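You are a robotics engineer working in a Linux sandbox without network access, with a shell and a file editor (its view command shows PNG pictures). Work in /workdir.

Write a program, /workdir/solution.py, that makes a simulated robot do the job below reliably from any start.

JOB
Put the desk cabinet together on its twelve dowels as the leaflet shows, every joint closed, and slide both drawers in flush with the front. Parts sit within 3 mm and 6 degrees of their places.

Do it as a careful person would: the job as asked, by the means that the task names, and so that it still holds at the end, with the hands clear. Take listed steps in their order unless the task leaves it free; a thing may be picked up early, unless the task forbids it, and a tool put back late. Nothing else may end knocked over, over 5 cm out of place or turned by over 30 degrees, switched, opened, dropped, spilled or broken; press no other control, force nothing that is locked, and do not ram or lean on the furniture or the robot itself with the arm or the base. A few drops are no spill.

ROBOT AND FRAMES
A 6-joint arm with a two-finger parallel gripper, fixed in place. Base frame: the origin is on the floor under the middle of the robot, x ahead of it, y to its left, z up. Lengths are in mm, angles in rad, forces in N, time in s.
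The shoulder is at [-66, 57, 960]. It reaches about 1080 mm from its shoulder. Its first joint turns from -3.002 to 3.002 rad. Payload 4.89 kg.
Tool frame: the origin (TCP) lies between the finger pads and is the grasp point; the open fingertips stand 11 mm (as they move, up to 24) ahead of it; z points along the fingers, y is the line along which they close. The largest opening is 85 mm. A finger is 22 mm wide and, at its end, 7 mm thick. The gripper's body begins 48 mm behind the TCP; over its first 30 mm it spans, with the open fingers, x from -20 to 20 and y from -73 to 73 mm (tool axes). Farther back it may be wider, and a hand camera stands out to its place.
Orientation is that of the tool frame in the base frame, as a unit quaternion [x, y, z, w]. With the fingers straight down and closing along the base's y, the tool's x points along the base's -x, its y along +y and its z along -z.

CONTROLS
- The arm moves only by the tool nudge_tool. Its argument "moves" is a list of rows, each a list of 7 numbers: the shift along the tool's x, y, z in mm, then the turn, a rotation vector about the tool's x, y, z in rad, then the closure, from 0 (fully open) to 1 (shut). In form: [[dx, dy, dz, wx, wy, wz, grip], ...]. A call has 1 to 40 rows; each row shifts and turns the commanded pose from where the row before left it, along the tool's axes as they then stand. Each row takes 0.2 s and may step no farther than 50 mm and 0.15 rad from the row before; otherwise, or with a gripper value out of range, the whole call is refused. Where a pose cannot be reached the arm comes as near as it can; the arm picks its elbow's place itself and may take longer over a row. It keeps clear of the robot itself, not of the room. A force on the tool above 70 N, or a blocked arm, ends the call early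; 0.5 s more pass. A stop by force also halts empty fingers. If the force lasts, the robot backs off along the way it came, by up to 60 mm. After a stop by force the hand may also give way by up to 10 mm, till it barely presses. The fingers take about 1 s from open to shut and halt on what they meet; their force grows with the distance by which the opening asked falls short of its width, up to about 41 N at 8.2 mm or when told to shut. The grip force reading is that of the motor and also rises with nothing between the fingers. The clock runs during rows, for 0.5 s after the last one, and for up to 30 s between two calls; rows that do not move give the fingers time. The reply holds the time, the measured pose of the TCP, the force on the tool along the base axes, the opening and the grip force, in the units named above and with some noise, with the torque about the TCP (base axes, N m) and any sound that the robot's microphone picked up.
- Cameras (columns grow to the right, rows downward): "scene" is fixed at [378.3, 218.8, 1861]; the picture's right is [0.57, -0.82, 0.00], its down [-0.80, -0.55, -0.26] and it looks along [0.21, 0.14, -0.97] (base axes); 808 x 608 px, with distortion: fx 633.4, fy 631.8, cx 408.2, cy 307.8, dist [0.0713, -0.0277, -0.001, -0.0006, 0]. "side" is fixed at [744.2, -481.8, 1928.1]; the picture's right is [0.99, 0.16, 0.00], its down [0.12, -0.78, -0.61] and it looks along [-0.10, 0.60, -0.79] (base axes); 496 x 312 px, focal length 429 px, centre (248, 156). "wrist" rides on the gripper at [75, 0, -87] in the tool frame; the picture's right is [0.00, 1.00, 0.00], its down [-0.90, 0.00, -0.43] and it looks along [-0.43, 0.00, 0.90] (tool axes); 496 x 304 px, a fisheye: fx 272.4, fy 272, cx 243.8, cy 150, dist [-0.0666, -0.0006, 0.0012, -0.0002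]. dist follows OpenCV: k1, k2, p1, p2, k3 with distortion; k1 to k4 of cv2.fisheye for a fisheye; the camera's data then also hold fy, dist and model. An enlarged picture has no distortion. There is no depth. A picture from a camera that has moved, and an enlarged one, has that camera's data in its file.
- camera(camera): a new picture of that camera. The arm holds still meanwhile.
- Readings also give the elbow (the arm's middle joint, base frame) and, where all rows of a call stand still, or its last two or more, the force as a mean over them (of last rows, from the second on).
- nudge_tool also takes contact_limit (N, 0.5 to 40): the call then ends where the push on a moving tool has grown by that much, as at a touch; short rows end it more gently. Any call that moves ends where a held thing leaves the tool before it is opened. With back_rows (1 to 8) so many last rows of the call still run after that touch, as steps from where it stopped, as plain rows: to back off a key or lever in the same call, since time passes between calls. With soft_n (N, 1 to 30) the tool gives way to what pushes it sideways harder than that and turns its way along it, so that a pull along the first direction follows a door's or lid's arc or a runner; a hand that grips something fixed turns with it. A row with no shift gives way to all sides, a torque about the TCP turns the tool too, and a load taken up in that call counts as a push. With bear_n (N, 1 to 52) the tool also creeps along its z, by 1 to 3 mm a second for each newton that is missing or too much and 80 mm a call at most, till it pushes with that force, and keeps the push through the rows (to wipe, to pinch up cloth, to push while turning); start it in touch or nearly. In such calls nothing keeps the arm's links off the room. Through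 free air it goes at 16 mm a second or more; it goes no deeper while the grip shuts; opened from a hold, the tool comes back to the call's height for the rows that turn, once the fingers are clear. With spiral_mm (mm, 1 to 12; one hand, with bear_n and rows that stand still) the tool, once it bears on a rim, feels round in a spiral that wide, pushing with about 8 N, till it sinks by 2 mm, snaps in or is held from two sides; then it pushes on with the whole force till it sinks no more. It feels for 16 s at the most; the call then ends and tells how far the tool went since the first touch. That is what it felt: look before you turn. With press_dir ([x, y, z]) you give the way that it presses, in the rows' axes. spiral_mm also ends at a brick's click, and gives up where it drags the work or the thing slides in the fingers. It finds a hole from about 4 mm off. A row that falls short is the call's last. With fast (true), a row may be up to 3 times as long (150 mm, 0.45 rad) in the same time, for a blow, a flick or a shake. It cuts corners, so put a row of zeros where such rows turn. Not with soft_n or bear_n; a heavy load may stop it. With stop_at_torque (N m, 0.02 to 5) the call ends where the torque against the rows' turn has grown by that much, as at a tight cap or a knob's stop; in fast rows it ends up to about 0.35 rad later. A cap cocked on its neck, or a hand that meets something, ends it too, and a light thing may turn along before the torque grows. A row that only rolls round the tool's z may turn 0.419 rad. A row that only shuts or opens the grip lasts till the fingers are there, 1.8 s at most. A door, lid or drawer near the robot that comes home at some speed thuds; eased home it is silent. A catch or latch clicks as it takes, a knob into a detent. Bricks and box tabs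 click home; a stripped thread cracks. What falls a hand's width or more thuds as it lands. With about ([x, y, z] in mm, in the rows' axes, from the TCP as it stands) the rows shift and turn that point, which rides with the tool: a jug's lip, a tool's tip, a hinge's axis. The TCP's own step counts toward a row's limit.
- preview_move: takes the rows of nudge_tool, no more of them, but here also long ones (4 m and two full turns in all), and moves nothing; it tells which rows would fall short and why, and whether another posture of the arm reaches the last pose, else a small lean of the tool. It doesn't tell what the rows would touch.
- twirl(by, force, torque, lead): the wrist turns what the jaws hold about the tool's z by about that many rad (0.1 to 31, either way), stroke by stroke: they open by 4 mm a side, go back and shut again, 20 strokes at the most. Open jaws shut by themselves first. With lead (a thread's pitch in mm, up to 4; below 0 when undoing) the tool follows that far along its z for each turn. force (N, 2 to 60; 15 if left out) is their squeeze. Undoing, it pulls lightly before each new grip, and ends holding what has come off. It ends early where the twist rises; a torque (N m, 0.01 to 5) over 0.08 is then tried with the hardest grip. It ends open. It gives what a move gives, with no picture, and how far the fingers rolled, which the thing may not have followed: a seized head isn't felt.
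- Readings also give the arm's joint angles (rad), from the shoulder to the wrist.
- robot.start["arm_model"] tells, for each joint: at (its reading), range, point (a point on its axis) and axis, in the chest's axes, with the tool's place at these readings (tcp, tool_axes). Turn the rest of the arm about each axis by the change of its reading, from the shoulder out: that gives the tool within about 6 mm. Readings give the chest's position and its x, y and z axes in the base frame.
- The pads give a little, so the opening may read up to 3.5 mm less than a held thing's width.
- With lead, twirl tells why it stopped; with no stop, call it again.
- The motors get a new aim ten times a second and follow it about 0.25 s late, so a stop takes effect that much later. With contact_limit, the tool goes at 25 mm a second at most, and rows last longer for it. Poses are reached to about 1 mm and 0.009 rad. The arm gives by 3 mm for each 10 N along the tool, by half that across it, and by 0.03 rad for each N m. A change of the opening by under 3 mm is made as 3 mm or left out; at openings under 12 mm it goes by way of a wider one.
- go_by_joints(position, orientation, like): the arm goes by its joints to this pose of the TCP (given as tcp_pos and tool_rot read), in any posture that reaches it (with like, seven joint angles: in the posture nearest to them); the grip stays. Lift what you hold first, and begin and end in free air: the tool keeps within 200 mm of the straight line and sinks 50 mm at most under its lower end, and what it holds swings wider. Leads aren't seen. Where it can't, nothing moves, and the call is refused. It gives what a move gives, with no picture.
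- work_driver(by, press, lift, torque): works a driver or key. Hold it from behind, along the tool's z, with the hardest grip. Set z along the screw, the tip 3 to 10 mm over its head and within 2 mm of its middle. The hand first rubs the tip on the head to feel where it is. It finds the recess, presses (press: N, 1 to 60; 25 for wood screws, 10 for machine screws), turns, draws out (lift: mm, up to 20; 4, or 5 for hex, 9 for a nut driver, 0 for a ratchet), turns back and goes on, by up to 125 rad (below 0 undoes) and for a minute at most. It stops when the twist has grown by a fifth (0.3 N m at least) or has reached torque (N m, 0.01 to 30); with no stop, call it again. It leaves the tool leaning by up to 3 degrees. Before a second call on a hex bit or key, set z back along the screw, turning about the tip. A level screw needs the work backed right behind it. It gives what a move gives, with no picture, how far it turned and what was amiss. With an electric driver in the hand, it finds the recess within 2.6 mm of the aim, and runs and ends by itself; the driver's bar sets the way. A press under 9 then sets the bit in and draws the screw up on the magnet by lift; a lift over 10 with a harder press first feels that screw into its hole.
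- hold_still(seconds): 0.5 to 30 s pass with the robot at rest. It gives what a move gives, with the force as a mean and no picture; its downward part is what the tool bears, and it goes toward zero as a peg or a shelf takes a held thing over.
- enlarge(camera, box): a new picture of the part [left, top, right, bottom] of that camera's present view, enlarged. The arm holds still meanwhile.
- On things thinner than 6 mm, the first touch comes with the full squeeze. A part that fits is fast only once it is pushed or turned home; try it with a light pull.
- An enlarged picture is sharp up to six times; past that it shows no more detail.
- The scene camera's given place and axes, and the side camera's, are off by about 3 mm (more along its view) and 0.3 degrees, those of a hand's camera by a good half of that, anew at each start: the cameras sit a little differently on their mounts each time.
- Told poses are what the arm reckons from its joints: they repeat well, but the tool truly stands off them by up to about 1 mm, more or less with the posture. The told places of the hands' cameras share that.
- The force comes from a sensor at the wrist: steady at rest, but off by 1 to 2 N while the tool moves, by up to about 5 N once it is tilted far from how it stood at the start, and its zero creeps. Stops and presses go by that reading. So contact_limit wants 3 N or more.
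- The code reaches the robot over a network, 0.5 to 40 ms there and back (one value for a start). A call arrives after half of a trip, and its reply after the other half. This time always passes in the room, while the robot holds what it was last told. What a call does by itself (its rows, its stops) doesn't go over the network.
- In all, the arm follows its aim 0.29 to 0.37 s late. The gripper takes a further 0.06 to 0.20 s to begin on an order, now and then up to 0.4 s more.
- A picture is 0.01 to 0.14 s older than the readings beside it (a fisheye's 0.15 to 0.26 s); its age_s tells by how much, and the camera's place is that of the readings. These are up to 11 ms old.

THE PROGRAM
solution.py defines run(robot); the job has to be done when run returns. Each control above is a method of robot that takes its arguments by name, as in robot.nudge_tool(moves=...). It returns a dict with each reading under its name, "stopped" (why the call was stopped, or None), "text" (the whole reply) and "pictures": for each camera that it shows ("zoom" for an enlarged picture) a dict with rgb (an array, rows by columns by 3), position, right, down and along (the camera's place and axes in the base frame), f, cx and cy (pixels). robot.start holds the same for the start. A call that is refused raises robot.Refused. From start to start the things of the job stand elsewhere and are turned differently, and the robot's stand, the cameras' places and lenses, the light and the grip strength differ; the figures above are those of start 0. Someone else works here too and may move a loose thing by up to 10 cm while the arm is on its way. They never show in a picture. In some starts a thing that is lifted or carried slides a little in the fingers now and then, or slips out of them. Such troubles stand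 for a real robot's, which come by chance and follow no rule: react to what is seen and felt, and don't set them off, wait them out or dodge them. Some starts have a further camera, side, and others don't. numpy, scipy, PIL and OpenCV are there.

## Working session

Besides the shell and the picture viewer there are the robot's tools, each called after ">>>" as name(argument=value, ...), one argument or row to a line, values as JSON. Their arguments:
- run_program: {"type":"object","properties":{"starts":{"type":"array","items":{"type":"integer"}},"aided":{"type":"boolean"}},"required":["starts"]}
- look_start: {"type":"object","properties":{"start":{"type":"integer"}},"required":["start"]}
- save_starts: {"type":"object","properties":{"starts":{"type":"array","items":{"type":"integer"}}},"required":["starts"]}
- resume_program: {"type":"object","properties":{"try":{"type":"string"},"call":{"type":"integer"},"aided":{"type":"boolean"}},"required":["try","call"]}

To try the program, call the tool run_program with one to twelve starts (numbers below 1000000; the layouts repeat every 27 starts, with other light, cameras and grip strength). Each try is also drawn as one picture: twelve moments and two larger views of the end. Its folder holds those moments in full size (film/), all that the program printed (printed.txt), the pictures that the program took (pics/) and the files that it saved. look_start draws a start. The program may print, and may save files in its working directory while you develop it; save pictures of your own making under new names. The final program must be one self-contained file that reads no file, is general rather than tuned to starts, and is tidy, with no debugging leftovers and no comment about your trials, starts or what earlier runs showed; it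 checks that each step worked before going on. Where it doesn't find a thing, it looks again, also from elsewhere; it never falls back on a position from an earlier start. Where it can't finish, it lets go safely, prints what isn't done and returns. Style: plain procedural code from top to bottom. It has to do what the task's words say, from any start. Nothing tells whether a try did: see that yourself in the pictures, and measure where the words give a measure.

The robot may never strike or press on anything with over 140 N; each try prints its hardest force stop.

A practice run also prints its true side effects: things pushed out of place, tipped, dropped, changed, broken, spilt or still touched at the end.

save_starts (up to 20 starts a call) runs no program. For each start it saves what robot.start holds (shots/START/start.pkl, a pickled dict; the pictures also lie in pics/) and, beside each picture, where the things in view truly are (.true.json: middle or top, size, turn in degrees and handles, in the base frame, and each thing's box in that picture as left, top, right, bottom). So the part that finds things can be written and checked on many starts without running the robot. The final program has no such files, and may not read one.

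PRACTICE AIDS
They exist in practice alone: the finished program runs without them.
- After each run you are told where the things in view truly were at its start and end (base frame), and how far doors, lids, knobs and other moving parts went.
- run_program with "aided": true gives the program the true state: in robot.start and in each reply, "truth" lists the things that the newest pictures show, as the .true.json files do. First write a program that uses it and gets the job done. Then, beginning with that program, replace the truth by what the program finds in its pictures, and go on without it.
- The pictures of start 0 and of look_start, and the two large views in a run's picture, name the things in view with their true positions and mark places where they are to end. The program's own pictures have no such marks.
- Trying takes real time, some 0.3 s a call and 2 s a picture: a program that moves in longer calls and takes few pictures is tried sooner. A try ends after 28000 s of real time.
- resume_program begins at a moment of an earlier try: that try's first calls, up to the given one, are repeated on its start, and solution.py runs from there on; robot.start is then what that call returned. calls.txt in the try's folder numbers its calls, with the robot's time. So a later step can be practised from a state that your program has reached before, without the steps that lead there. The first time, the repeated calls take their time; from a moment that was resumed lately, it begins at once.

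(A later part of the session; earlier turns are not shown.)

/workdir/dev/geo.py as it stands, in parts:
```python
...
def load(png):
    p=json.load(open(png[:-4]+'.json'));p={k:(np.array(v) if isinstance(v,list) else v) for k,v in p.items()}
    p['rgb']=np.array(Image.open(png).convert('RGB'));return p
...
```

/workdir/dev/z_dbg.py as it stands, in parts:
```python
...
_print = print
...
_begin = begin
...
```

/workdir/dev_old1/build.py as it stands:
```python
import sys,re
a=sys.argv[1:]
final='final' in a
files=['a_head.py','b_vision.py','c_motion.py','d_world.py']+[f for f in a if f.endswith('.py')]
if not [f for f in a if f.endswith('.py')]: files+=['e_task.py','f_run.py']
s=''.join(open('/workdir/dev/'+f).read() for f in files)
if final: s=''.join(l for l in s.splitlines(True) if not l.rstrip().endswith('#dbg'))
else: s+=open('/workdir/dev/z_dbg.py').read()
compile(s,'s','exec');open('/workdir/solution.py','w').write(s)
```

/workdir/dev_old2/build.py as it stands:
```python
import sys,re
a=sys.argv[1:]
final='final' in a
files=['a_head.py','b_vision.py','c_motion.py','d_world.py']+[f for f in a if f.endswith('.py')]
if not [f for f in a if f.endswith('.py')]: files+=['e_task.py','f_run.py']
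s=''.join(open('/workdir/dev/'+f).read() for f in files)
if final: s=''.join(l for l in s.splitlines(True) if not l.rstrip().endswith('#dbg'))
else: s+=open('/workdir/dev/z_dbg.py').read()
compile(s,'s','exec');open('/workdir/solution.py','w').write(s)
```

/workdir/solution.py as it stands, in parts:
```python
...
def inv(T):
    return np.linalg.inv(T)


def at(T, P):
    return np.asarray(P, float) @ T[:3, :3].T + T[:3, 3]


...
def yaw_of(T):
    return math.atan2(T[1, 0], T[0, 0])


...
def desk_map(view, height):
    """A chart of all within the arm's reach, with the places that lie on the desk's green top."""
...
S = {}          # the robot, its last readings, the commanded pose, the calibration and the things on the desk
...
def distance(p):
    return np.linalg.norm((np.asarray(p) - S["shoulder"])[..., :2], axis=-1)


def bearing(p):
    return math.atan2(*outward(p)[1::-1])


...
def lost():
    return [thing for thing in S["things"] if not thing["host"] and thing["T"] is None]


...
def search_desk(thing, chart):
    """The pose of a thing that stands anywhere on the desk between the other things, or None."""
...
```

>>> run_program(
  starts=[14,15,16,17,18,19,20],
)

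```text
start 14: the program ran to its end; ended at 1036 s after 570 calls; force stops 0; side effects: none; picture: runs/041_start14/film.png
truly, at the start (base frame, mm): cabinet base middle [636.0, 402.0, 750.0], turned 162.0 degrees; beech dowel middle [312.0, 493.0, 762.0], turned -17.0 degrees; beech dowel middle [351.0, 481.0, 762.0], turned -17.0 degrees; beech dowel middle [389.0, 470.0, 762.0], turned -17.0 degrees; beech dowel middle [427.0, 458.0, 762.0], turned -17.0 degrees; beech dowel middle [324.0, 531.0, 762.0], turned -17.0 degrees; beech dowel middle [362.0, 520.0, 762.0], turned -17.0 degrees; beech dowel middle [400.0, 508.0, 762.0], turned -17.0 degrees; beech dowel middle [439.0, 497.0, 762.0], turned -17.0 degrees; beech dowel middle [335.0, 569.0, 762.0], turned -17.0 degrees; beech dowel middle [374.0, 558.0, 762.0], turned -17.0 degrees; beech dowel middle [412.0, 546.0, 762.0], turned -17.0 degrees; beech dowel middle [450.0, 535.0, 762.0], turned -17.0 degrees; cabinet upright middle [693.0, 178.0, 770.0], turned -31.0 degrees; cabinet upright middle [914.0, 274.0, 770.0], turned -42.0 degrees; cabinet upright middle [755.0, 142.0, 770.0], turned -36.0 degrees
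truly, at the end (base frame, mm): cabinet base middle [593.0, 359.0, 750.0], turned 163.0 degrees; beech dowel middle [708.0, 367.0, 764.0], turned -50.0 degrees; beech dowel middle [685.0, 290.0, 764.0], turned -73.0 degrees; beech dowel middle [605.0, 397.0, 764.0], turned 17.0 degrees; beech dowel middle [582.0, 321.0, 764.0], turned -51.0 degrees; beech dowel middle [502.0, 429.0, 764.0], turned -51.0 degrees; beech dowel middle [478.0, 353.0, 764.0], turned -51.0 degrees; beech dowel middle [708.0, 367.0, 817.0], turned -50.0 degrees; beech dowel middle [686.0, 290.0, 817.0], turned -50.0 degrees; beech dowel middle [605.0, 397.0, 817.0], turned -50.0 degrees; beech dowel middle [582.0, 321.0, 817.0], turned -50.0 degrees; beech dowel middle [501.0, 429.0, 817.0], turned -16.0 degrees; beech dowel middle [478.0, 352.0, 817.0], turned -16.0 degrees; cabinet upright middle [593.0, 359.0, 791.0], turned -17.0 degrees; cabinet upright middle [490.0, 391.0, 791.0], turned -17.0 degrees; cabinet upright middle [697.0, 329.0, 791.0], turned -16.0 degrees
drawer: the teal drawer slipped in the fingers
The cabinet is together and both drawers are in.

start 15: the program ran to its end; ended at 1056 s after 616 calls; force stops 0; side effects: none; picture: runs/041_start15/film.png
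truly, at the start (base frame, mm): cabinet base middle [674.0, 468.0, 750.0], turned 46.0 degrees; beech dowel middle [486.0, 633.0, 762.0], turned -31.0 degrees; beech dowel middle [521.0, 613.0, 762.0], turned -31.0 degrees; beech dowel middle [555.0, 592.0, 762.0], turned -31.0 degrees; beech dowel middle [589.0, 572.0, 762.0], turned -31.0 degrees; beech dowel middle [507.0, 667.0, 762.0], turned -31.0 degrees; beech dowel middle [541.0, 647.0, 762.0], turned -31.0 degrees; beech dowel middle [575.0, 627.0, 762.0], turned -31.0 degrees; beech dowel middle [610.0, 606.0, 762.0], turned -31.0 degrees; beech dowel middle [527.0, 702.0, 762.0], turned -31.0 degrees; beech dowel middle [561.0, 681.0, 762.0], turned -31.0 degrees; beech dowel middle [596.0, 661.0, 762.0], turned -31.0 degrees; beech dowel middle [630.0, 641.0, 762.0], turned -31.0 degrees; cabinet upright middle [1072.0, 15.0, 770.0], turned 140.0 degrees; cabinet upright middle [748.0, 285.0, 770.0], turned 87.0 degrees; cabinet upright middle [935.0, 57.0, 770.0], turned 45.0 degrees
truly, at the end (base frame, mm): cabinet base middle [670.0, 467.0, 750.0], turned 46.0 degrees; beech dowel middle [624.0, 362.0, 817.0], turned -41.0 degrees; beech dowel middle [566.0, 417.0, 817.0], turned -44.0 degrees; beech dowel middle [699.0, 439.0, 817.0], turned -44.0 degrees; beech dowel middle [641.0, 494.0, 817.0], turned -37.0 degrees; beech dowel middle [773.0, 517.0, 817.0], turned -44.0 degrees; beech dowel middle [716.0, 573.0, 817.0], turned -44.0 degrees; cabinet upright middle [745.0, 545.0, 791.0], turned 45.0 degrees; cabinet upright middle [670.0, 467.0, 791.0], turned 46.0 degrees; cabinet upright middle [595.0, 389.0, 791.0], turned 46.0 degrees; thin back panel middle [593.0, 466.0, 786.0],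 turned 46.0 degrees; yellow drawer middle [902.0, 381.0, 769.0], turned -107.0 degrees; thin back panel middle [668.0, 544.0, 786.0], turned 46.0 degrees; teal drawer middle [1110.0, 229.0, 769.0], turned -159.0 degrees; cabinet top middle [635.0, 873.0, 762.0], turned 121.0 degrees
top: no way was found to take the top
top: no way was found to take the top
top: no way was found to take the top
top: no way was found to take the top
top: no way was found to take the top
top: no way was found to take the top
top: no way was found to take the top
Not done: top, drawer, drawer, put the rack back, check the drawers, clear the hand

start 16: the program ran to its end; ended at 870 s after 488 calls; force stops 0; side effects: none; picture: runs/041_start16/film.png
truly, at the start (base frame, mm): cabinet base middle [718.0, 448.0, 750.0], turned -49.0 degrees; beech dowel middle [349.0, 585.0, 762.0], turned -53.0 degrees; beech dowel middle [373.0, 553.0, 762.0], turned -53.0 degrees; beech dowel middle [397.0, 521.0, 762.0], turned -53.0 degrees; beech dowel middle [421.0, 490.0, 762.0], turned -53.0 degrees; beech dowel middle [381.0, 609.0, 762.0], turned -53.0 degrees; beech dowel middle [405.0, 578.0, 762.0], turned -53.0 degrees; beech dowel middle [429.0, 546.0, 762.0], turned -53.0 degrees; beech dowel middle [453.0, 514.0, 762.0], turned -53.0 degrees; beech dowel middle [413.0, 634.0, 762.0], turned -53.0 degrees; beech dowel middle [437.0, 602.0, 762.0], turned -53.0 degrees; beech dowel middle [461.0, 570.0, 762.0], turned -53.0 degrees; beech dowel middle [485.0, 538.0, 762.0], turned -53.0 degrees; cabinet upright middle [608.0, 341.0, 770.0], turned 83.0 degrees; cabinet upright middle [723.0, 180.0, 770.0], turned -158.0 degrees; cabinet upright middle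 [826.0, 124.0, 770.0], turned -44.0 degrees
truly, at the end (base frame, mm): cabinet base middle [719.0, 448.0, 750.0], turned -48.0 degrees; beech dowel middle [760.0, 341.0, 764.0], turned -82.0 degrees; beech dowel middle [689.0, 422.0, 764.0], turned -82.0 degrees; beech dowel middle [677.0, 555.0, 764.0], turned -79.0 degrees; beech dowel middle [688.0, 422.0, 817.0], turned -82.0 degrees; beech dowel middle [617.0, 502.0, 817.0], turned -82.0 degrees; beech dowel middle [820.0, 394.0, 817.0], turned -82.0 degrees; cabinet upright middle [718.0, 448.0, 791.0], turned 131.0 degrees; cabinet upright middle [646.0, 529.0, 791.0], turned -48.0 degrees; cabinet upright middle [790.0, 367.0, 791.0], turned -48.0 degrees; thin back panel middle [723.0, 525.0, 786.0], turned -48.0 degrees; yellow drawer middle [669.0, 477.0, 790.0], turned -49.0 degrees; thin back panel middle [797.0, 446.0, 786.0], turned -48.0 degrees; teal drawer middle [741.0, 395.0, 790.0], turned -48.0 degrees; cabinet top middle [718.0, 448.0, 843.0], turned 132.0 degrees; dowel block middle [417.0, 562.0, 749.0], turned -53.0 degrees
The cabinet is together and both drawers are in.

start 17: the program ran to its end; ended at 1312 s after 747 calls; force stops 0; side effects: none; picture: runs/041_start17/film.png
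truly, at the start (base frame, mm): cabinet base middle [737.0, 540.0, 750.0], turned -162.0 degrees; beech dowel middle [415.0, 620.0, 762.0], turned -56.0 degrees; beech dowel middle [437.0, 587.0, 762.0], turned -56.0 degrees; beech dowel middle [459.0, 553.0, 762.0], turned -56.0 degrees; beech dowel middle [482.0, 520.0, 762.0], turned -56.0 degrees; beech dowel middle [448.0, 642.0, 762.0], turned -56.0 degrees; beech dowel middle [470.0, 609.0, 762.0], turned -56.0 degrees; beech dowel middle [493.0, 576.0, 762.0], turned -56.0 degrees; beech dowel middle [515.0, 542.0, 762.0], turned -56.0 degrees; beech dowel middle [481.0, 664.0, 762.0], turned -56.0 degrees; beech dowel middle [504.0, 631.0, 762.0], turned -56.0 degrees; beech dowel middle [526.0, 598.0, 762.0], turned -56.0 degrees; beech dowel middle [548.0, 565.0, 762.0], turned -56.0 degrees; cabinet upright middle [698.0, 334.0, 770.0], turned -123.0 degrees; cabinet upright middle [785.0, 256.0, 770.0], turned 147.0 degrees; cabinet upright middle [885.0, 255.0, 770.0], turned -31.0 degrees
truly, at the end (base frame, mm): cabinet base middle [663.0, 465.0, 750.0], turned -157.0 degrees; cabinet upright middle [663.0, 465.0, 791.0], turned 22.0 degrees; cabinet upright middle [762.0, 507.0, 791.0], turned -157.0 degrees; cabinet upright middle [563.0, 423.0, 791.0], turned 23.0 degrees; thin back panel middle [734.0, 435.0, 786.0], turned 23.0 degrees; yellow drawer middle [706.0, 503.0, 790.0], turned -157.0 degrees; thin back panel middle [635.0, 394.0, 786.0], turned 23.0 degrees; teal drawer middle [605.0, 462.0, 790.0], turned -158.0 degrees; cabinet top middle [663.0, 465.0, 843.0], turned -157.0 degrees
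The cabinet is together and both drawers are in.

start 18: the program ran to its end; ended at 1331 s after 772 calls; force stops 0; side effects: none; picture: runs/041_start18/film.png
truly, at the start (base frame, mm): cabinet base middle [836.0, 396.0, 750.0], turned 134.0 degrees; beech dowel middle [514.0, 395.0, 762.0], turned -33.0 degrees; beech dowel middle [548.0, 373.0, 762.0], turned -33.0 degrees; beech dowel middle [581.0, 352.0, 762.0], turned -33.0 degrees; beech dowel middle [615.0, 330.0, 762.0], turned -33.0 degrees; beech dowel middle [536.0, 429.0, 762.0], turned -33.0 degrees; beech dowel middle [569.0, 407.0, 762.0], turned -33.0 degrees; beech dowel middle [603.0, 386.0, 762.0], turned -33.0 degrees; beech dowel middle [637.0, 364.0, 762.0], turned -33.0 degrees; beech dowel middle [557.0, 462.0, 762.0], turned -33.0 degrees; beech dowel middle [591.0, 441.0, 762.0], turned -33.0 degrees; beech dowel middle [625.0, 419.0, 762.0], turned -33.0 degrees; beech dowel middle [658.0, 398.0, 762.0], turned -33.0 degrees; cabinet upright middle [802.0, 159.0, 770.0], turned 62.0 degrees; cabinet upright middle [714.0, 291.0, 770.0], turned 117.0 degrees; cabinet upright middle [991.0, -46.0, 770.0], turned 76.0 degrees
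truly, at the end (base frame, mm): cabinet base middle [746.0, 292.0, 750.0], turned 45.0 degrees; cabinet upright middle [669.0, 216.0, 791.0], turned 45.0 degrees; cabinet upright middle [745.0, 292.0, 791.0], turned 44.0 degrees; cabinet upright middle [822.0, 369.0, 791.0], turned 45.0 degrees; thin back panel middle [668.0, 293.0, 786.0], turned 45.0 degrees; yellow drawer middle [720.0, 241.0, 790.0], turned 45.0 degrees; thin back panel middle [745.0, 369.0, 786.0], turned 45.0 degrees; teal drawer middle [797.0, 317.0, 790.0], turned 45.0 degrees; cabinet top middle [745.0, 292.0, 843.0], turned 45.0 degrees
The cabinet is together and both drawers are in.

start 19: the program ran to its end; ended at 1092 s after 639 calls; force stops 0; side effects: none; picture: runs/041_start19/film.png
truly, at the start (base frame, mm): cabinet base middle [742.0, 408.0, 750.0], turned 106.0 degrees; beech dowel middle [439.0, 540.0, 762.0], turned -33.0 degrees; beech dowel middle [473.0, 518.0, 762.0], turned -33.0 degrees; beech dowel middle [506.0, 496.0, 762.0], turned -33.0 degrees; beech dowel middle [540.0, 474.0, 762.0], turned -33.0 degrees; beech dowel middle [461.0, 573.0, 762.0], turned -33.0 degrees; beech dowel middle [495.0, 551.0, 762.0], turned -33.0 degrees; beech dowel middle [528.0, 529.0, 762.0], turned -33.0 degrees; beech dowel middle [562.0, 508.0, 762.0], turned -33.0 degrees; beech dowel middle [483.0, 607.0, 762.0], turned -33.0 degrees; beech dowel middle [517.0, 585.0, 762.0], turned -33.0 degrees; beech dowel middle [550.0, 563.0, 762.0], turned -33.0 degrees; beech dowel middle [584.0, 541.0, 762.0], turned -33.0 degrees; cabinet upright middle [839.0, 252.0, 770.0], turned -58.0 degrees; cabinet upright middle [891.0, 195.0, 770.0],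 turned 112.0 degrees; cabinet upright middle [926.0, 108.0, 770.0], turned -59.0 degrees
truly, at the end (base frame, mm): cabinet base middle [714.0, 393.0, 750.0], turned 44.0 degrees; cabinet upright middle [713.0, 393.0, 791.0], turned -137.0 degrees; cabinet upright middle [636.0, 318.0, 791.0], turned 44.0 degrees; cabinet upright middle [791.0, 469.0, 791.0], turned -135.0 degrees; thin back panel middle [637.0, 395.0, 786.0], turned 44.0 degrees; yellow drawer middle [688.0, 342.0, 790.0], turned 44.0 degrees; thin back panel middle [714.0, 470.0, 786.0], turned 44.0 degrees; teal drawer middle [765.0, 417.0, 790.0], turned 44.0 degrees; cabinet top middle [714.0, 393.0, 843.0], turned -136.0 degrees
The cabinet is together and both drawers are in.

start 20: the program ran to its end; ended at 1481 s after 662 calls; force stops 0; side effects: none; picture: runs/041_start20/film.png
truly, at the start (base frame, mm): cabinet base middle [703.0, 467.0, 750.0], turned 134.0 degrees; beech dowel middle [382.0, 604.0, 762.0], turned -71.0 degrees; beech dowel middle [396.0, 566.0, 762.0], turned -71.0 degrees; beech dowel middle [409.0, 529.0, 762.0], turned -71.0 degrees; beech dowel middle [422.0, 491.0, 762.0], turned -71.0 degrees; beech dowel middle [420.0, 617.0, 762.0], turned -71.0 degrees; beech dowel middle [433.0, 580.0, 762.0], turned -71.0 degrees; beech dowel middle [447.0, 542.0, 762.0], turned -71.0 degrees; beech dowel middle [460.0, 504.0, 762.0], turned -71.0 degrees; beech dowel middle [458.0, 631.0, 762.0], turned -71.0 degrees; beech dowel middle [471.0, 593.0, 762.0], turned -71.0 degrees; beech dowel middle [484.0, 555.0, 762.0], turned -71.0 degrees; beech dowel middle [498.0, 517.0, 762.0], turned -71.0 degrees; cabinet upright middle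 [730.0, 151.0, 770.0], turned -153.0 degrees; cabinet upright middle [870.0, 130.0, 770.0], turned -31.0 degrees; cabinet upright middle [558.0, 421.0, 770.0], turned 58.0 degrees
truly, at the end (base frame, mm): cabinet base middle [599.0, 379.0, 750.0], turned 135.0 degrees; cabinet upright middle [676.0, 303.0, 791.0], turned -45.0 degrees; cabinet upright middle [524.0, 456.0, 791.0], turned -45.0 degrees; cabinet upright middle [600.0, 379.0, 791.0], turned 135.0 degrees; thin back panel middle [600.0, 303.0, 786.0], turned -45.0 degrees; yellow drawer middle [651.0, 354.0, 790.0], turned 135.0 degrees; thin back panel middle [523.0, 378.0, 786.0], turned -45.0 degrees; teal drawer middle [575.0, 431.0, 790.0], turned 135.0 degrees; cabinet top middle [600.0, 379.0, 843.0], turned 135.0 degrees
drawer: no way was found to take the yellow drawer
The cabinet is together and both drawers are in.
```

```bash
cd /workdir && cp solution.py sol_041.py; ls runs/041_start15 runs/041_start15/pics | tail -30
```

```text
599_zoom.json
599_zoom.png
614_scene.json
614_scene.png
620_scene.json
620_scene.png
622_scene.json
622_scene.png
628_scene.json
628_scene.png
630_scene.json
630_scene.png
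636_scene.json
636_scene.png
638_scene.json
638_scene.png
644_scene.json
644_scene.png
646_scene.json
646_scene.png
652_scene.json
652_scene.png
654_scene.json
654_scene.png
660_scene.json
660_scene.png
662_scene.json
662_scene.png
668_scene.json
668_scene.png
```

View /workdir/runs/041_start15/film.png

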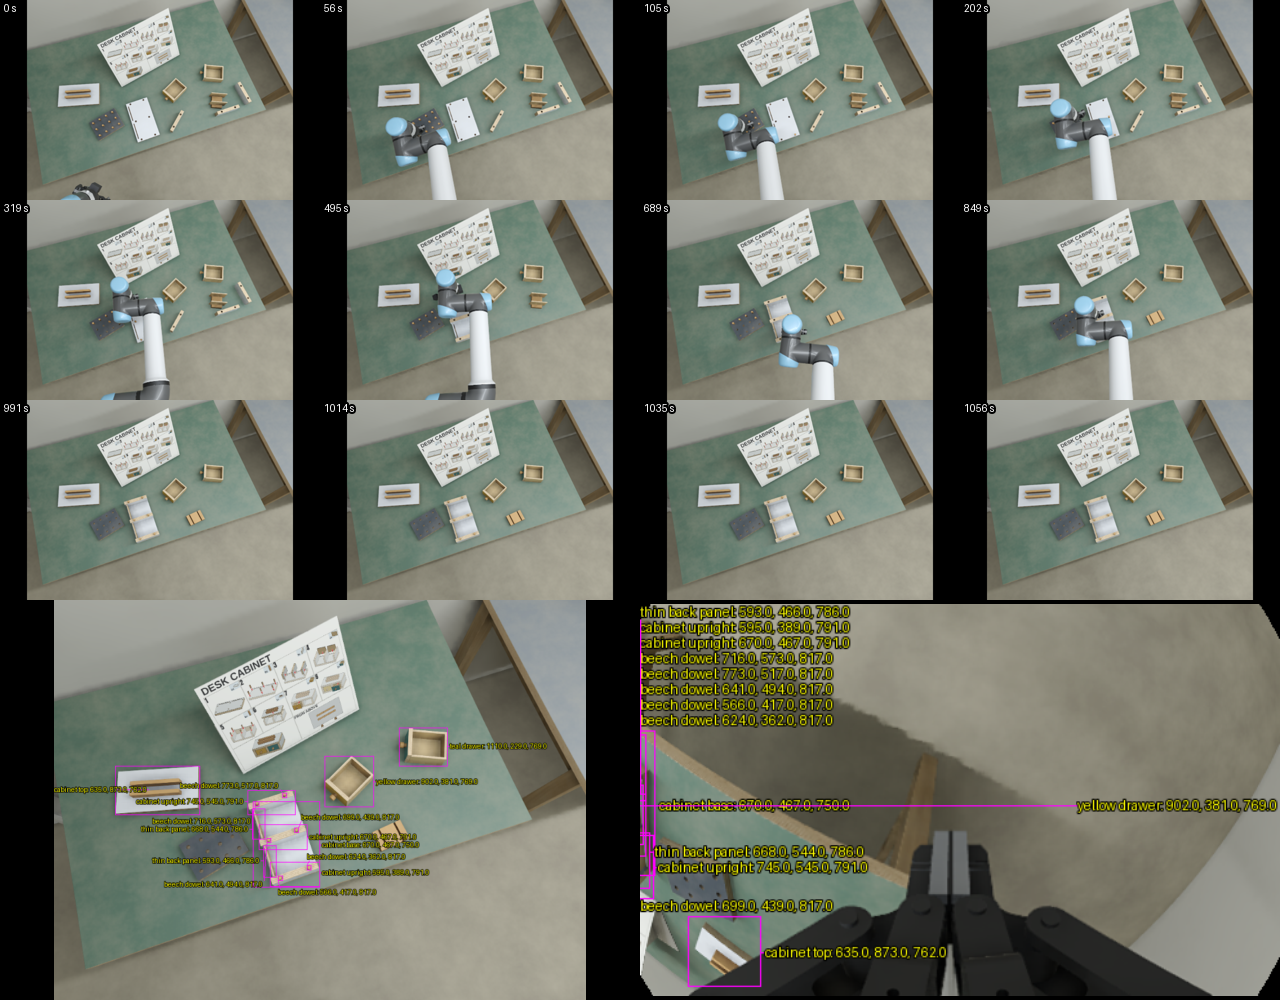

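>>> save_starts(
  starts=[14,15,16,17,18,19,20],
)

```text
shots/14: start.pkl, pics/000_scene.true.json, pics/000_wrist.true.json, pics/000_side.true.json
shots/15: start.pkl, pics/000_scene.true.json, pics/000_wrist.true.json, pics/000_side.true.json
shots/16: start.pkl, pics/000_scene.true.json, pics/000_wrist.true.json, pics/000_side.true.json
shots/17: start.pkl, pics/000_scene.true.json, pics/000_wrist.true.json, pics/000_side.true.json
shots/18: start.pkl, pics/000_scene.true.json, pics/000_wrist.true.json, pics/000_side.true.json
shots/19: start.pkl, pics/000_scene.true.json, pics/000_wrist.true.json, pics/000_side.true.json
shots/20: start.pkl, pics/000_scene.true.json, pics/000_wrist.true.json, pics/000_side.true.json
```

```bash
cd /workdir && ls -t dev | head -70; cat dev/phys.py | head -120
```

```text
e_task.py
t_touch.py
f_run.py
d_world.py
spread.py
flush.py
resume.txt
t_size.py
endchk.py
offplan.py
offland.py
t_at.py
drops_DRAWER.pkl
drops_TOP.pkl
drops_DOWEL.pkl
c_motion.py
drawland.py
a_head.py
drops_PANEL.pkl
drops_UPRIGHT.pkl
mkdrops.py
phys.py
drop_cfg.py
x5.py
ed.py
t_drop.py
t_slid.py
offtip.py
cases.py
offshove.py
evalfit.py
b_vision.py
ins.py
t6.py
z_dbg.py
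offdrop.py
build.py
t5.py
t4.py
res.py
col.py
x4.py
plan_draw.py
x3.py
x2.py
x1.py
hand.py
layouts.pkl
sv.py
devlib.py
leaf.py
dims2.py
cal7.pkl
dims.py
t3.py
t2.py
geo.py
t1.py
"""Crude rigid-body drop (penalty contacts), for offline planner tests."""
def edge_points(boxes_, pitch):
    pts=[]
    for T,lo,hi in boxes_:
        pts.append(corners([(T,lo,hi)]))
        for a,b in box_edges((lo,hi)):
            if np.linalg.norm(b-a)>1.5*pitch: pts.append(at(T,segment(a,b,pitch)[0]))
    return np.concatenate(pts)
def pack(boxes_):
    return (np.array([T[:3,:3] for T,lo,hi in boxes_]), np.array([at(T,(lo+hi)/2) for T,lo,hi in boxes_]), np.array([(hi-lo)/2 for T,lo,hi in boxes_]))
def inside(P,packed):
    R,C,H=packed
    L=np.einsum('bji,bpj->bpi',R,P[None]-C[:,None])
    d=H[:,None]-np.abs(L)
    b,p=np.nonzero((d>0).all(2))
    if not len(b): return p,np.zeros(0),np.zeros((0,3))
    dd=d[b,p]; k=dd.argmin(1); r=np.arange(len(b))
    return p,dd[r,k],R[b,:,k]*np.sign(L[b,p,k])[:,None]
def drop(shape,T,statics,v0=(0,0,0),w0=(0,0,0),mu=0.5):
    own=solids(shape,np.eye(4))
    if shape is DOWEL:
        own=[(pose(yaw=a),np.array([-4.6,-1.9,0]),np.array([4.6,1.9,32])) for a in np.arange(4)*math.pi/4]
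    vol=np.concatenate([at(Tb,lo+(hi-lo)*np.random.default_rng(0).random((max(20,int(np.prod(hi-lo)/60)),3))) for Tb,lo,hi in own])
    com=middle_of(shape,np.eye(4)) if shape in (DOWEL,PANEL,UPRIGHT) else vol.mean(0); q=vol-com
    I=((q**2).sum(1).mean()*np.eye(3)-q.T@q/len(q)); Ii=np.linalg.inv(I)
    P0=edge_points(own,9)-com; ownp=pack([(shift(*-com)@Tb,lo,hi) for Tb,lo,hi in own]); rad=np.linalg.norm(P0,axis=1).max()
    x=at(T,com); R=T[:3,:3].copy(); v=np.array(v0,float); w=np.array(w0,float); dt=4e-4; still=0; near=None
    for it in range(9000):
        if it%25==0:
            near=[b for b in statics if gap(x[None],[b])<rad+20 or b is statics[-1]]
            packed=pack(near); E=edge_points(near[:-1],7) if len(near)>1 else np.zeros((0,3)); E=E[np.linalg.norm(E-x,axis=1)<rad+20]
        P=P0@R.T+x
        p,d,n=inside(P,packed); c=P[p]
        if len(E):
            p2,d2,n2=inside((E-x)@R,ownp); c=np.concatenate([c,E[p2]]); d=np.concatenate([d,d2]); n=np.concatenate([n,-n2@R.T])
        F=np.array([0,0,-9810.]); M=np.zeros(3); Iw=R@Ii@R.T
        if len(d):
            r=c-x; u=v+np.cross(w,r); un=dot(u,n); ut=u-un[:,None]*n
            rn=np.cross(r,n); m=1/(1+dot(rn@Iw,rn))/len(d)
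            fn=np.maximum(0,m*(5e5*np.minimum(d,1.5)-700*un)); s=np.linalg.norm(ut,axis=1)+1e-9
            rt=np.cross(r,ut/s[:,None]); mt=1/(1+dot(rt@Iw,rt))/len(d)
            ft=np.minimum(mu*fn,0.9*mt*s/dt)
            f=n*fn[:,None]-ut/s[:,None]*ft[:,None]; F=F+f.sum(0); M=np.cross(r,f).sum(0)
            if shape is DOWEL: w=w*(1-3*dt)
        v=v+F*dt; w=w+Iw@M*dt; x=x+v*dt; R=Rotation.from_rotvec(w*dt).as_matrix()@R
        still=still+1 if np.linalg.norm(v)+rad*np.linalg.norm(w)<14 and len(d) else 0
        if still>200 or x[2]<600: break
    return pose(x-R@com,R=R)
```

```bash
cd /workdir/dev && cat sv.py; echo ------; cat offplan.py; echo ------; cat offland.py; echo -----; cat plan_draw.py; echo ----; cat devlib.py; cat build.py
```

```text
from devlib import *
HF=dict(joined([(HOLDER,np.eye(4))]+[(DOWEL,pose(s)) for s in HOLDER_SEATS]),period=math.pi)
RF=dict(joined([(RACK,np.eye(4))]+[(PANEL,pose(s)) for s in RACK_SEATS]),period=math.pi)
out={}
for i in map(int,sys.argv[1:]):
    t0=time.time()
    s=pickle.load(open(f'../shots/{i}/start.pkl','rb'));v=mkview(s['pictures']['scene'])
    ch=desk_map(v,740.);taken=[];im=v['rgb'].copy();print('start',i);out[i]=[]
    for nm,sh,n in [('leaf',LEAFLET,1),('top',TOP,1),('base',BASE,1),('drawer',DRAWER,2),('holder',HF,1),('rack',RF,1),('up',UPRIGHT,3)]:
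        C=candidates(ch,sh,taken,n+2)
        F=[]
        for T,c in C:
            T,sc,_=fit([v],sh,T,[5,5,3,0,0,.1],(5,5,0,0,0,.07));F.append((sc,c,T))
        (nm=='leaf' or C[n-1][1]<C[n][1]*1.2 or min(f[0] for f in F[:n])<.75) and print('  ',nm,' | '.join('%.2f/%.2f (%d %d %d r%d)'%(c,sc,T[0,3],T[1,3],np.degrees(yaw_of(T)),np.hypot(T[0,3]-60,T[1,3])) if k<n else '%.2f/%.2f'%(c,sc) for k,(sc,c,T) in enumerate(F)))
        for sc,c,T in F[:n]:
            taken+=solids(sh,T,8 if nm!='leaf' else 0);im=draw(dict(v,rgb=im),sh,T,up=1);out[i].append((nm,T))
    cs=cv2.findContours(ch['desk'].astype(np.uint8),0,1)[0][0][:,0];cv2.polylines(im,[project(v,np.c_[ch['x'][cs[:,1],cs[:,0]],ch['y'][cs[:,1],cs[:,0]],740+0*cs[:,0]]).astype(np.int32)],True,(255,255,0),2);Image.fromarray(im).save(f'../pics/sv{i}.png')
pickle.dump(out,open('layouts.pkl','wb'))
mont([f'../pics/sv{i}.png' for i in out],'../pics/a.png',4,0.55)
------
"""Offline dry run of the planner over the known layouts."""
import pickle, sys, time
exec(compile(open('/workdir/solution.py').read(),'/workdir/solution.py','exec'))
L=pickle.load(open('/workdir/dev/layouts.pkl','rb'))
def dbg(*a): pass
def setup(s):
    st=pickle.load(open('/workdir/shots/%d/start.pkl'%s,'rb'))
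    class R: start=st
    _begin(R)
    S["chart"]=desk_map(S["overview"],740.)
    names=dict(leaf=["leaflet"],top=["top"],base=["base"],drawer=["drawer 1","drawer 2"],holder=["dowel block"],rack=["rack"],up=["upright 1","upright 2","upright 3"])
    for n,T in L[s]: named(names[n].pop(0))["T"]=pose(np.r_[T[:2,3],740.],yaw_of(T))
def survey(): pass
def lean(T): return round(math.degrees(math.pi-tilt_of(T)))
def short(thing): return thing["name"].replace("upright ","u").replace("dowel ","d").replace("back panel ","p")
def pick(thing,grip,lift=25):
    out.append("%s(%d%s r%.0f)"%(short(thing),lean(known(thing)@grip["take"]),"n"*grip["nudged"]+"p"*grip["pinch"],grip["room"]))
    S["tool"]=known(thing)@grip["take"]; thing.update(T=pose_of(thing),host="hand",seat=inv(grip["hold"]),grip=grip); return True
def set_down(T):
    out.append("-> desk r%.0f rest%d lean %d;"%(distance(T[:3,3]),np.argmin([tilt_of(T@inv(r)) for r in rests_of(held()["shape"])]),lean(tool_for(T)))); held().update(host=None,T=T)
def put_in(host,way_in,turns,depth,force,beside=(),aside=0):
    paths=[[host["T"]@s@t for s in way_in()] for t in turns]
    k=best_goal([p[-1] for p in paths],paths[0][0]@inv(paths[0][-1]))
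    if lean(tool_for(paths[k][-1]))>0: out.append("-> %s lean %d;"%(host["name"],lean(tool_for(paths[k][-1]))))
    held().update(host=host["name"],seat=way_in()[-1]@turns[k]); return True
def drive_home(thing,seat,points,force): thing["seat"][2,3]=seat[2,3]
def let_go(host,T): held().update(host=host and host["name"],T=T,seat=T)
def move(poses,*a,**k): S["tool"]=S["aim"]=poses[-1]; return True
def look(thing): pass
def travel(goal,rest=3): S["tool"]=S["aim"]=goal
def touch(goal,*a): S["tool"]=S["aim"]=goal; return False
def lose(thing,why,meant=None):
    g=sys._getframe(1).f_locals; thing["T"]=pose(g["far"]*g["way"])@thing["T"]; thing["trail"]=np.zeros((1,3))
    out.append("[%s %s to r%.0f lean %d]"%(short(thing),why,distance(thing["T"][:3,3]),lean(S["tool"]))); return Trouble(why)
_slide=slide_cabinet
def slide_cabinet(p):
    _slide(p)
    out.append("SLIDE %s %d n%d;"%(np.round(p[-1][:2,3]-p[0][:2,3]),math.degrees(yaw_of(p[-1]@inv(p[0]))),len(p)))
def settle(d):
    settle_cabinet(d)
    if not cabinet_will_do(named("base")["T"],d): out.append("NO CABINET PATH")
def drawer(bay,name):
    base=named("base"); dr=named(name)
    place=lambda depth,lift: base["T"]@shift(bay,FRONT_Y+depth-DRAWER_BACK,BASE_TOP+lift)
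    for other in [t for t in S["things"] if t["shape"] is DRAWER and not t["host"] and t is not dr]:
        if gap(points_on(drawer_lane([bay]),base["T"],12),solids(DRAWER,known(other)))<8: move_thing(other)
    take(dr,[place(78,1)],place(-14,4)@inv(place(78,1))); dr.update(host="base",seat=inv(base["T"])@place(115,0))
def all_steps(order=1):
    steps=[(fit_dowel,(x,y,False)) for x in UPRIGHT_X for y in HOLE_Y]+[(fit_upright,(0,)),(settle,(False,)),(fit_upright,(-108.,)),(fit_upright,(108.,)),(settle,(True,))]
    steps+=[(fit_panel,(x,)) for x in BAY_X]+[(fit_dowel,(x,y,True)) for x in UPRIGHT_X for y in HOLE_Y]+[(fit_top,())]
    return steps+[(drawer,(x,n)) for x,n in zip(BAY_X,["drawer 1","drawer 2"][::order])]+[(return_rack,())]
def dry(steps):
    for f,a in steps:
        t=time.time()
        try: f(*a)
        except Trouble as e: out.append("\n   TROUBLE %s %s %s"%(f.__name__,a,e)); return False
        if time.time()-t>4: out.append("[%.0fs]"%(time.time()-t))
    return True
def report(s,t0): _print(s,"%.0fs"%(time.time()-t0)," ".join(o for o in out if not (o[0]=="d" and o[1].isdigit() and "(0 r" in o)),flush=True)
if __name__=="__main__":
  for s in map(int,sys.argv[2:]):
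    setup(s); out=[]; t0=time.time(); dry(all_steps(int(sys.argv[1]))); report(s,t0)
------
"""offland.py KIND [indices]: runs the planner on the landings in drops_KIND.pkl"""
import sys,copy,re
args=sys.argv[1:]; __name__="x"
exec(open('/workdir/dev/offplan.py').read())
exec(open('/workdir/dev/phys.py').read())
kind=args[0]; res=pickle.load(open('/workdir/dev/drops_%s.pkl'%kind,'rb'))
def statics(thing): return [b for t in S["things"] if t is not thing and t["shape"] is not LEAFLET and pose_of(t) is not None for b in solids(t["shape"],pose_of(t))]+[(shift(z=740),np.array([0.,-800,-80]),np.array([1500.,1300,0]))]
def settled(thing,T):
    T=right_way_up(thing["shape"],T); level=levelled(thing,T); box=corners(solids(thing["shape"],np.eye(4)))
    return level if np.abs(at(level,box)-at(T,box)).max()<2.2 else T
def redrop(thing):
    T=thing["T"]; st=statics(thing)
    for up in range(0,40,2):
        if gap(points_on(thing["shape"],raised(T,up),5),st)>-0.5: break
    thing["T"]=settled(thing,drop(thing["shape"],raised(T,up),st))
def lose(thing,why,meant=None):
    g=sys._getframe(1).f_locals; thing["T"]=pose(g["far"]*g["way"])@thing["T"]; thing["trail"]=np.zeros((1,3))
    redrop(thing); out.append("[%s %s to %s]"%(short(thing),why,where(thing))); return Trouble(why)
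def tip_out(thing,tray): out.append("TIP OUT "+tray["name"]); raise Trouble("tip")
def where(thing):
    T=thing["T"]; r=rest_of(thing); pts=points_on(thing["shape"],T,5)
    on=[t["name"] for t in S["things"] if t is not thing and not t["host"] and t["T"] is not None and gap(pts,solids(whole(t),t["T"]))<2.5]
    return "rest%d tilt%d z%d r%d %s"%(r,math.degrees(tilt_of(T@inv(rests_of(thing["shape"])[r]))),middle_of(thing["shape"],T)[2]-740,distance(T[:3,3]),on)
def restore(c):
    global out
    out=[]
    if S.get("layout")!=c["start"]: setup(c["start"]); S["layout"]=c["start"]
    S["things"]=[dict(t,shape=SHAPES[t["shape"]]) for t in copy.deepcopy(c["state"]["things"])]; S["places"]=dict(c["state"]["places"])
    thing=named(c["name"]); thing.update(host=None); thing["T"]=settled(thing,c["T"]); return thing
if len(args)<2 or args[1]!="lib":
  bad=[]
  todo=range(int(args[1][0]),len(res),2) if len(args)==2 and args[1].endswith("%") else list(map(int,args[1:])) or range(len(res))
  for i in todo:
    c=res[i]; thing=restore(c); w=where(thing); t0=time.time()
    steps=all_steps(1); todo_=[steps[c["step"]]]+([steps[12]] if kind=="PANEL" and c["step"]==11 else [])
    ok=dry(todo_)
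    if not ok and "too close" in out[-1]: ok=dry(todo_)
    if not ok: bad.append(i)
    if not ok or len(args)>2: _print(i,"start",c["start"],"step",c["step"],w,"|",re.sub(r"TROUBLE.*?\) ","X ",re.sub(r" -> desk r\d+ rest0 lean \d+;","|"," ".join(out).replace("\n",""))).replace("no way was found to take","noway")[-110:],"%.0fs"%(time.time()-t0),flush=True)
  _print("bad",len(bad),"of",len(todo),*bad)
-----
import pickle, sys, numpy as np, cv2, math
exec(open('/workdir/dev/a_head.py').read()+open('/workdir/dev/b_vision.py').read())
L=pickle.load(open('/workdir/dev/layouts.pkl','rb'))
print([n for n,T in L[0]])
K=0.42
def px(p): return (int((950-p[1])*K), int((1300-p[0])*K))
tiles=[]
for s in sorted(L):
    im=np.full((int(1000*K),int(1400*K),3),255,np.uint8)
    for r in (920,800): cv2.circle(im,px((60,0)),int(r*K),(200,200,200),1)
    for n,T in L[s]:
        sh={'leaf':LEAFLET,'top':TOP,'base':BASE,'draw':DRAWER,'hold':HOLDER,'dowe':HOLDER,'rack':RACK,'up':UPRIGHT}[n[:4] if n[:4]!='top' else 'top']
        bs=sh.get('boxes',[])+sh.get('bulk',[])
        if sh is LEAFLET: bs=bs[:1]+bs[-1:]
        if sh is RACK: bs=bs+[((-44,y-2,0),(44,y+2,1)) for y in (-25,25)]
        col={'base':(0,0,255),'top':(120,120,120),'draw':(0,160,200)}.get(n[:4],(0,0,0))
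        for lo,hi in bs:
            cv2.polylines(im,[np.array([px(p) for p in at(T,[(lo[0],lo[1],0),(hi[0],lo[1],0),(hi[0],hi[1],0),(lo[0],hi[1],0)])])],True,col,1,cv2.LINE_AA)
        if sh is BASE:
            cv2.polylines(im,[np.array([px(p) for p in at(T,[(-100,-65,0),(-100,-210,0),(100,-210,0),(100,-65,0)])])],False,(255,150,150),1,cv2.LINE_AA)
    cv2.putText(im,str(s),(5,20),0,0.7,(0,0,0),2); cv2.rectangle(im,(0,0),im.shape[1::-1],(0,0,0),1)
    tiles.append(im)
tiles.append(tiles[0]*0+255)
cv2.imwrite('/workdir/pics/a.png',np.vstack([np.hstack(tiles[i:i+3]) for i in range(0,15,3)]))
----
import math, pickle, sys, json, time
import numpy as np, cv2
from scipy import ndimage, optimize
from scipy.spatial.transform import Rotation
from PIL import Image
EDGE_CONTRAST=0.02
np.set_printoptions(precision=2,suppress=True,linewidth=170)
exec(open('/workdir/dev/a_head.py').read());exec(compile(open('/workdir/dev/b_vision.py').read(),'/workdir/dev/b_vision.py','exec'))
def mkview(p,mount=np.eye(4)): return dict(as_view(p,mount),rgb=p['rgb'])
def draw(view,shape,T,others=(),up=2):
    im=cv2.resize(view['rgb'],None,fx=up,fy=up,interpolation=cv2.INTER_CUBIC)
    p=edge_profiles(view,shape,T,others,2)
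    if p:
        w,v=nearest_edge(p,offsets(p,T),1.2)
        for q,x in zip(p['uv'],v): cv2.circle(im,tuple(int(a) for a in np.round(((q+0.5)*up-0.5)*8)),10,(0,255,0) if x>0.4 else (255,0,0),-1,cv2.LINE_AA,3)
    return im
sys.path.insert(0,'/workdir')
from mont import mont
import sys
a=sys.argv[1:]
final='final' in a
files=['a_head.py','b_vision.py','c_motion.py','d_world.py','e_task.py','f_run.py']
s=''.join(open('/workdir/dev/'+f).read() for f in files)
if final: s=''.join(l for l in s.splitlines(True) if not l.rstrip().endswith('#dbg'))
else: s+=''.join(open('/workdir/dev/'+f).read() for f in ['z_dbg.py']+[f for f in a if f.endswith('.py')])
compile(s,'s','exec');open('/workdir/solution.py','w').write(s)
```

```bash
cd /workdir/dev && python3 build.py && cat > sv2.py <<'E'
import pickle, sys, time
exec(compile(open('/workdir/solution.py').read(),'/workdir/solution.py','exec'))
L=pickle.load(open('/workdir/dev/layouts.pkl','rb'))
def dbg(*a): pass
def scene_view(p=None): return S["overview"]
short={"leaflet":"leaf","top":"top","base":"base","drawer":"drawer","dowel":"holder","rack":"rack","upright":"up"}
for s in map(int,sys.argv[1:]):
    st=pickle.load(open('/workdir/shots/%d/start.pkl'%s,'rb'))
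    class R: start=st
    _begin(R); S["chart"]=desk_map(S["overview"],740.)
    L[s]=[]
    for t in lost():
        t["T"]=search_desk(t,S["chart"]); L[s].append((short[t["name"].split()[0]],t["T"]))
pickle.dump(L,open('/workdir/dev/layouts.pkl','wb'))
for s in sorted(L):
    F=L[s][0][1]
    _print(s,"leaf r%.0f b%.0f y%.0f |"%(distance(F[:3,3]),math.degrees(bearing(F[:3,3])),math.degrees(yaw_of(F)))," ".join("%s r%.0f(%.0f,%.0f,%.0f)"%(n[:2],distance(T[:3,3]),*at(inv(F),T[:3,3])[:2],math.degrees(yaw_of(inv(F)@T))) for n,T in L[s][1:]))
E
python3 sv2.py 14 15 16 17 18 19 20
```

```text
0 leaf r996 b36 y-44 | to r981(-414,-29,94) ba r837(-98,-147,85) dr r929(152,-110,10) dr r995(285,-98,1) ho r694(-294,-297,167) ra r802(284,-323,161) up r980(444,-219,85) up r770(162,-288,103) up r667(-77,-321,-165)
1 leaf r1016 b34 y-28 | to r913(-437,22,65) ba r814(-115,-167,-15) dr r1013(252,-200,10) dr r903(82,-190,-21) ho r659(-381,-240,161) ra r891(272,-427,151) up r658(-37,-413,149) up r711(-60,-323,160) up r772(109,-403,66)
2 leaf r940 b29 y-35 | to r838(-379,-6,105) ba r705(-52,-239,58) dr r894(159,-159,-23) dr r1064(363,-118,-72) ho r596(-268,-265,165) ra r868(343,-423,-180) up r1025(476,-337,79) up r706(91,-352,105) up r793(215,-362,99)
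3 leaf r1030 b33 y-37 | to r865(-364,-97,157) ba r740(-88,-276,73) dr r950(112,-142,-5) dr r991(296,-226,-100) ho r667(-386,-295,-167) ra r916(333,-371,-162) up r812(267,-455,-175) up r793(74,-303,73) up r808(166,-355,64)
4 leaf r960 b33 y-48 | to r838(-390,-148,-178) ba r769(-75,-184,-14) dr r911(141,-84,-179) dr r777(201,-254,10) ho r622(-376,-371,175) ra r793(338,-322,-173) up r645(196,-403,-157) up r944(339,-140,-175) up r663(50,-316,-167)
5 leaf r982 b38 y-36 | to r825(-276,-118,164) ba r802(34,-202,171) dr r980(280,-135,11) dr r1023(411,-183,-15) ho r655(-225,-290,168) ra r908(425,-364,152) up r781(278,-391,85) up r807(219,-304,72) up r875(476,-493,180)
6 leaf r1037 b31 y-54 | to r974(-425,-113,125) ba r861(-87,-171,-176) dr r1046(313,-71,117) dr r903(97,-151,10) ho r647(-182,-390,-161) ra r878(403,-313,-161) up r661(83,-397,171) up r716(-6,-322,-160) up r792(180,-292,162)
7 leaf r1007 b31 y-42 | to r901(-348,-63,77) ba r824(-29,-182,9) dr r1048(381,-161,-2) dr r962(196,-135,-2) ho r684(-299,-279,-179) ra r936(391,-326,-150) up r653(-138,-329,141) up r765(165,-352,48) up r911(433,-414,-177)
8 leaf r932 b26 y-48 | to r770(-422,-138,174) ba r628(-79,-293,85) dr r976(322,-115,-173) dr r862(138,-132,8) ho r562(-348,-337,158) ra r876(339,-261,158) up r870(241,-186,96) up r837(-28,-91,158) up r705(93,-287,-174)
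9 leaf r1037 b33 y-42 | to r996(-425,-22,46) ba r700(-82,-327,149) dr r968(340,-244,78) dr r915(185,-203,-12) ho r763(-340,-246,-176) ra r868(362,-396,154) up r733(132,-384,84) up r957(57,-101,54) up r734(86,-356,80)
10 leaf r978 b38 y-37 | to r879(-421,-77,86) ba r777(-73,-189,-167) dr r1023(306,-91,-98) dr r869(190,-199,-5) ho r645(-343,-302,174) ra r849(308,-312,-173) up r705(220,-427,112) up r791(376,-473,171) up r586(-108,-377,-167)
11 leaf r945 b26 y-57 | to r780(-366,-199,-159) ba r684(-91,-255,121) dr r993(419,-101,-148) dr r860(130,-114,-23) ho r566(-317,-409,-154) ra r862(284,-174,-179) up r664(119,-317,150) up r706(230,-322,102) up r785(383,-331,-140)
12 leaf r957 b22 y-44 | to r810(-431,-62,82) ba r726(-65,-225,99) dr r919(147,-130,-25) dr r1048(283,-72,-9) ho r593(-332,-282,-180) ra r955(369,-298,156) up r801(180,-314,93) up r846(247,-321,109) up r739(86,-310,127)
13 leaf r963 b23 y-32 | to r726(-335,-96,159) ba r771(-84,-175,-18) dr r1039(256,-134,-16) dr r888(116,-203,-6) ho r562(-351,-265,173) ra r998(330,-319,162) up r712(20,-364,75) up r885(214,-342,62) up r636(-96,-345,-170)
14 leaf r914 b35 y-39 | to r872(-401,-16,102) ba r704(-69,-199,-159) dr r820(136,-158,-6) dr r935(361,-177,119) ho r610(-338,-272,-158) ra r733(306,-409,167) up r710(188,-325,93) up r898(228,-122,86) up r657(116,-337,99)
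15 leaf r1071 b32 y-32 | to r1041(-448,83,153) ba r767(-202,-242,78) dr r928(47,-193,-75) dr r1073(303,-222,-127) ho r805(-390,-158,-179) ra r918(229,-373,143) up r741(-43,-358,-151) up r875(237,-454,167) up r1011(377,-418,82)
16 leaf r962 b32 y-55 | to r823(-302,-175,-168) ba r803(-39,-157,6) dr r816(173,-177,-169) dr r1047(309,21,-163) ho r671(-306,-338,-178) ra r885(368,-183,-145) up r652(-17,-310,-132) up r780(286,-258,100) up r692(181,-310,166)
17 leaf r1019 b44 y-45 | to r913(-329,-159,88) ba r863(79,-161,-117) dr r971(275,-94,13) dr r1025(442,-104,-133) ho r725(-139,-304,169) ra r858(482,-324,162) up r719(197,-333,-168) up r862(385,-258,104) up r767(313,-328,101)
18 leaf r1056 b24 y-43 | to r894(-501,-87,-139) ba r878(-114,-147,177) dr r1001(89,-104,4) dr r1061(240,-132,-2) ho r666(-295,-318,-169) ra r903(186,-291,159) up r934(302,-363,-151) up r721(-131,-308,70) up r763(24,-344,-165)
19 leaf r1040 b32 y-40 | to r870(-348,-118,178) ba r788(-65,-244,146) dr r994(185,-134,-2) dr r1073(336,-143,35) ho r698(-327,-290,-173) ra r950(383,-355,176) up r868(269,-355,71) up r849(187,-311,62) up r814(110,-300,72)
20 leaf r920 b31 y-44 | to r868(-456,-48,-180) ba r793(-110,-105,178) dr r789(101,-176,35) dr r1012(330,-51,105) ho r678(-364,-222,154) ra r886(348,-225,152) up r651(-182,-240,-167) up r684(130,-313,161) up r817(244,-230,103)
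```

```bash
cd /workdir/dev && sed -i 's/^def drive_home(thing,seat,points,force):/def drive_home(thing,seat,points,force,edge=None):/' offplan.py && (python3 offplan.py 1 15 20 & python3 offplan.py -1 15 20; wait)
```

```text
15 7s u1(0 r8) u2(0 r8) u3(30 r8) -> base lean 30; p2(0 r8) rack(0 r8) -> desk r786 rest0 lean 0; p1(0 r8) 
   TROUBLE fit_top () no way was found to take the top
15 7s u1(0 r8) u2(0 r8) u3(30 r8) -> base lean 30; p2(0 r8) rack(0 r8) -> desk r786 rest0 lean 0; p1(0 r8) 
   TROUBLE fit_top () no way was found to take the top
20 14s u1(0 r8) u2(0 r8) u3(0 r8) u1(0 r8) SLIDE [-105.  -90.] 0 n10; p2(0 r8) p1(10 r8) -> base lean 10; top(0 r8) drawer 1(0 r3) drawer 2(20 r8) -> desk r874 rest0 lean 20; drawer 2(10 r3) [5s]
20 22s u1(0 r8) u2(0 r8) u3(0 r8) u1(0 r8) SLIDE [-105.  -90.] 0 n10; p2(0 r8) p1(10 r8) -> base lean 10; top(0 r8) drawer 2(20 r8) -> desk r879 rest0 lean 20; drawer 2(0 r3) [13s] drawer 1(0 r3)
```

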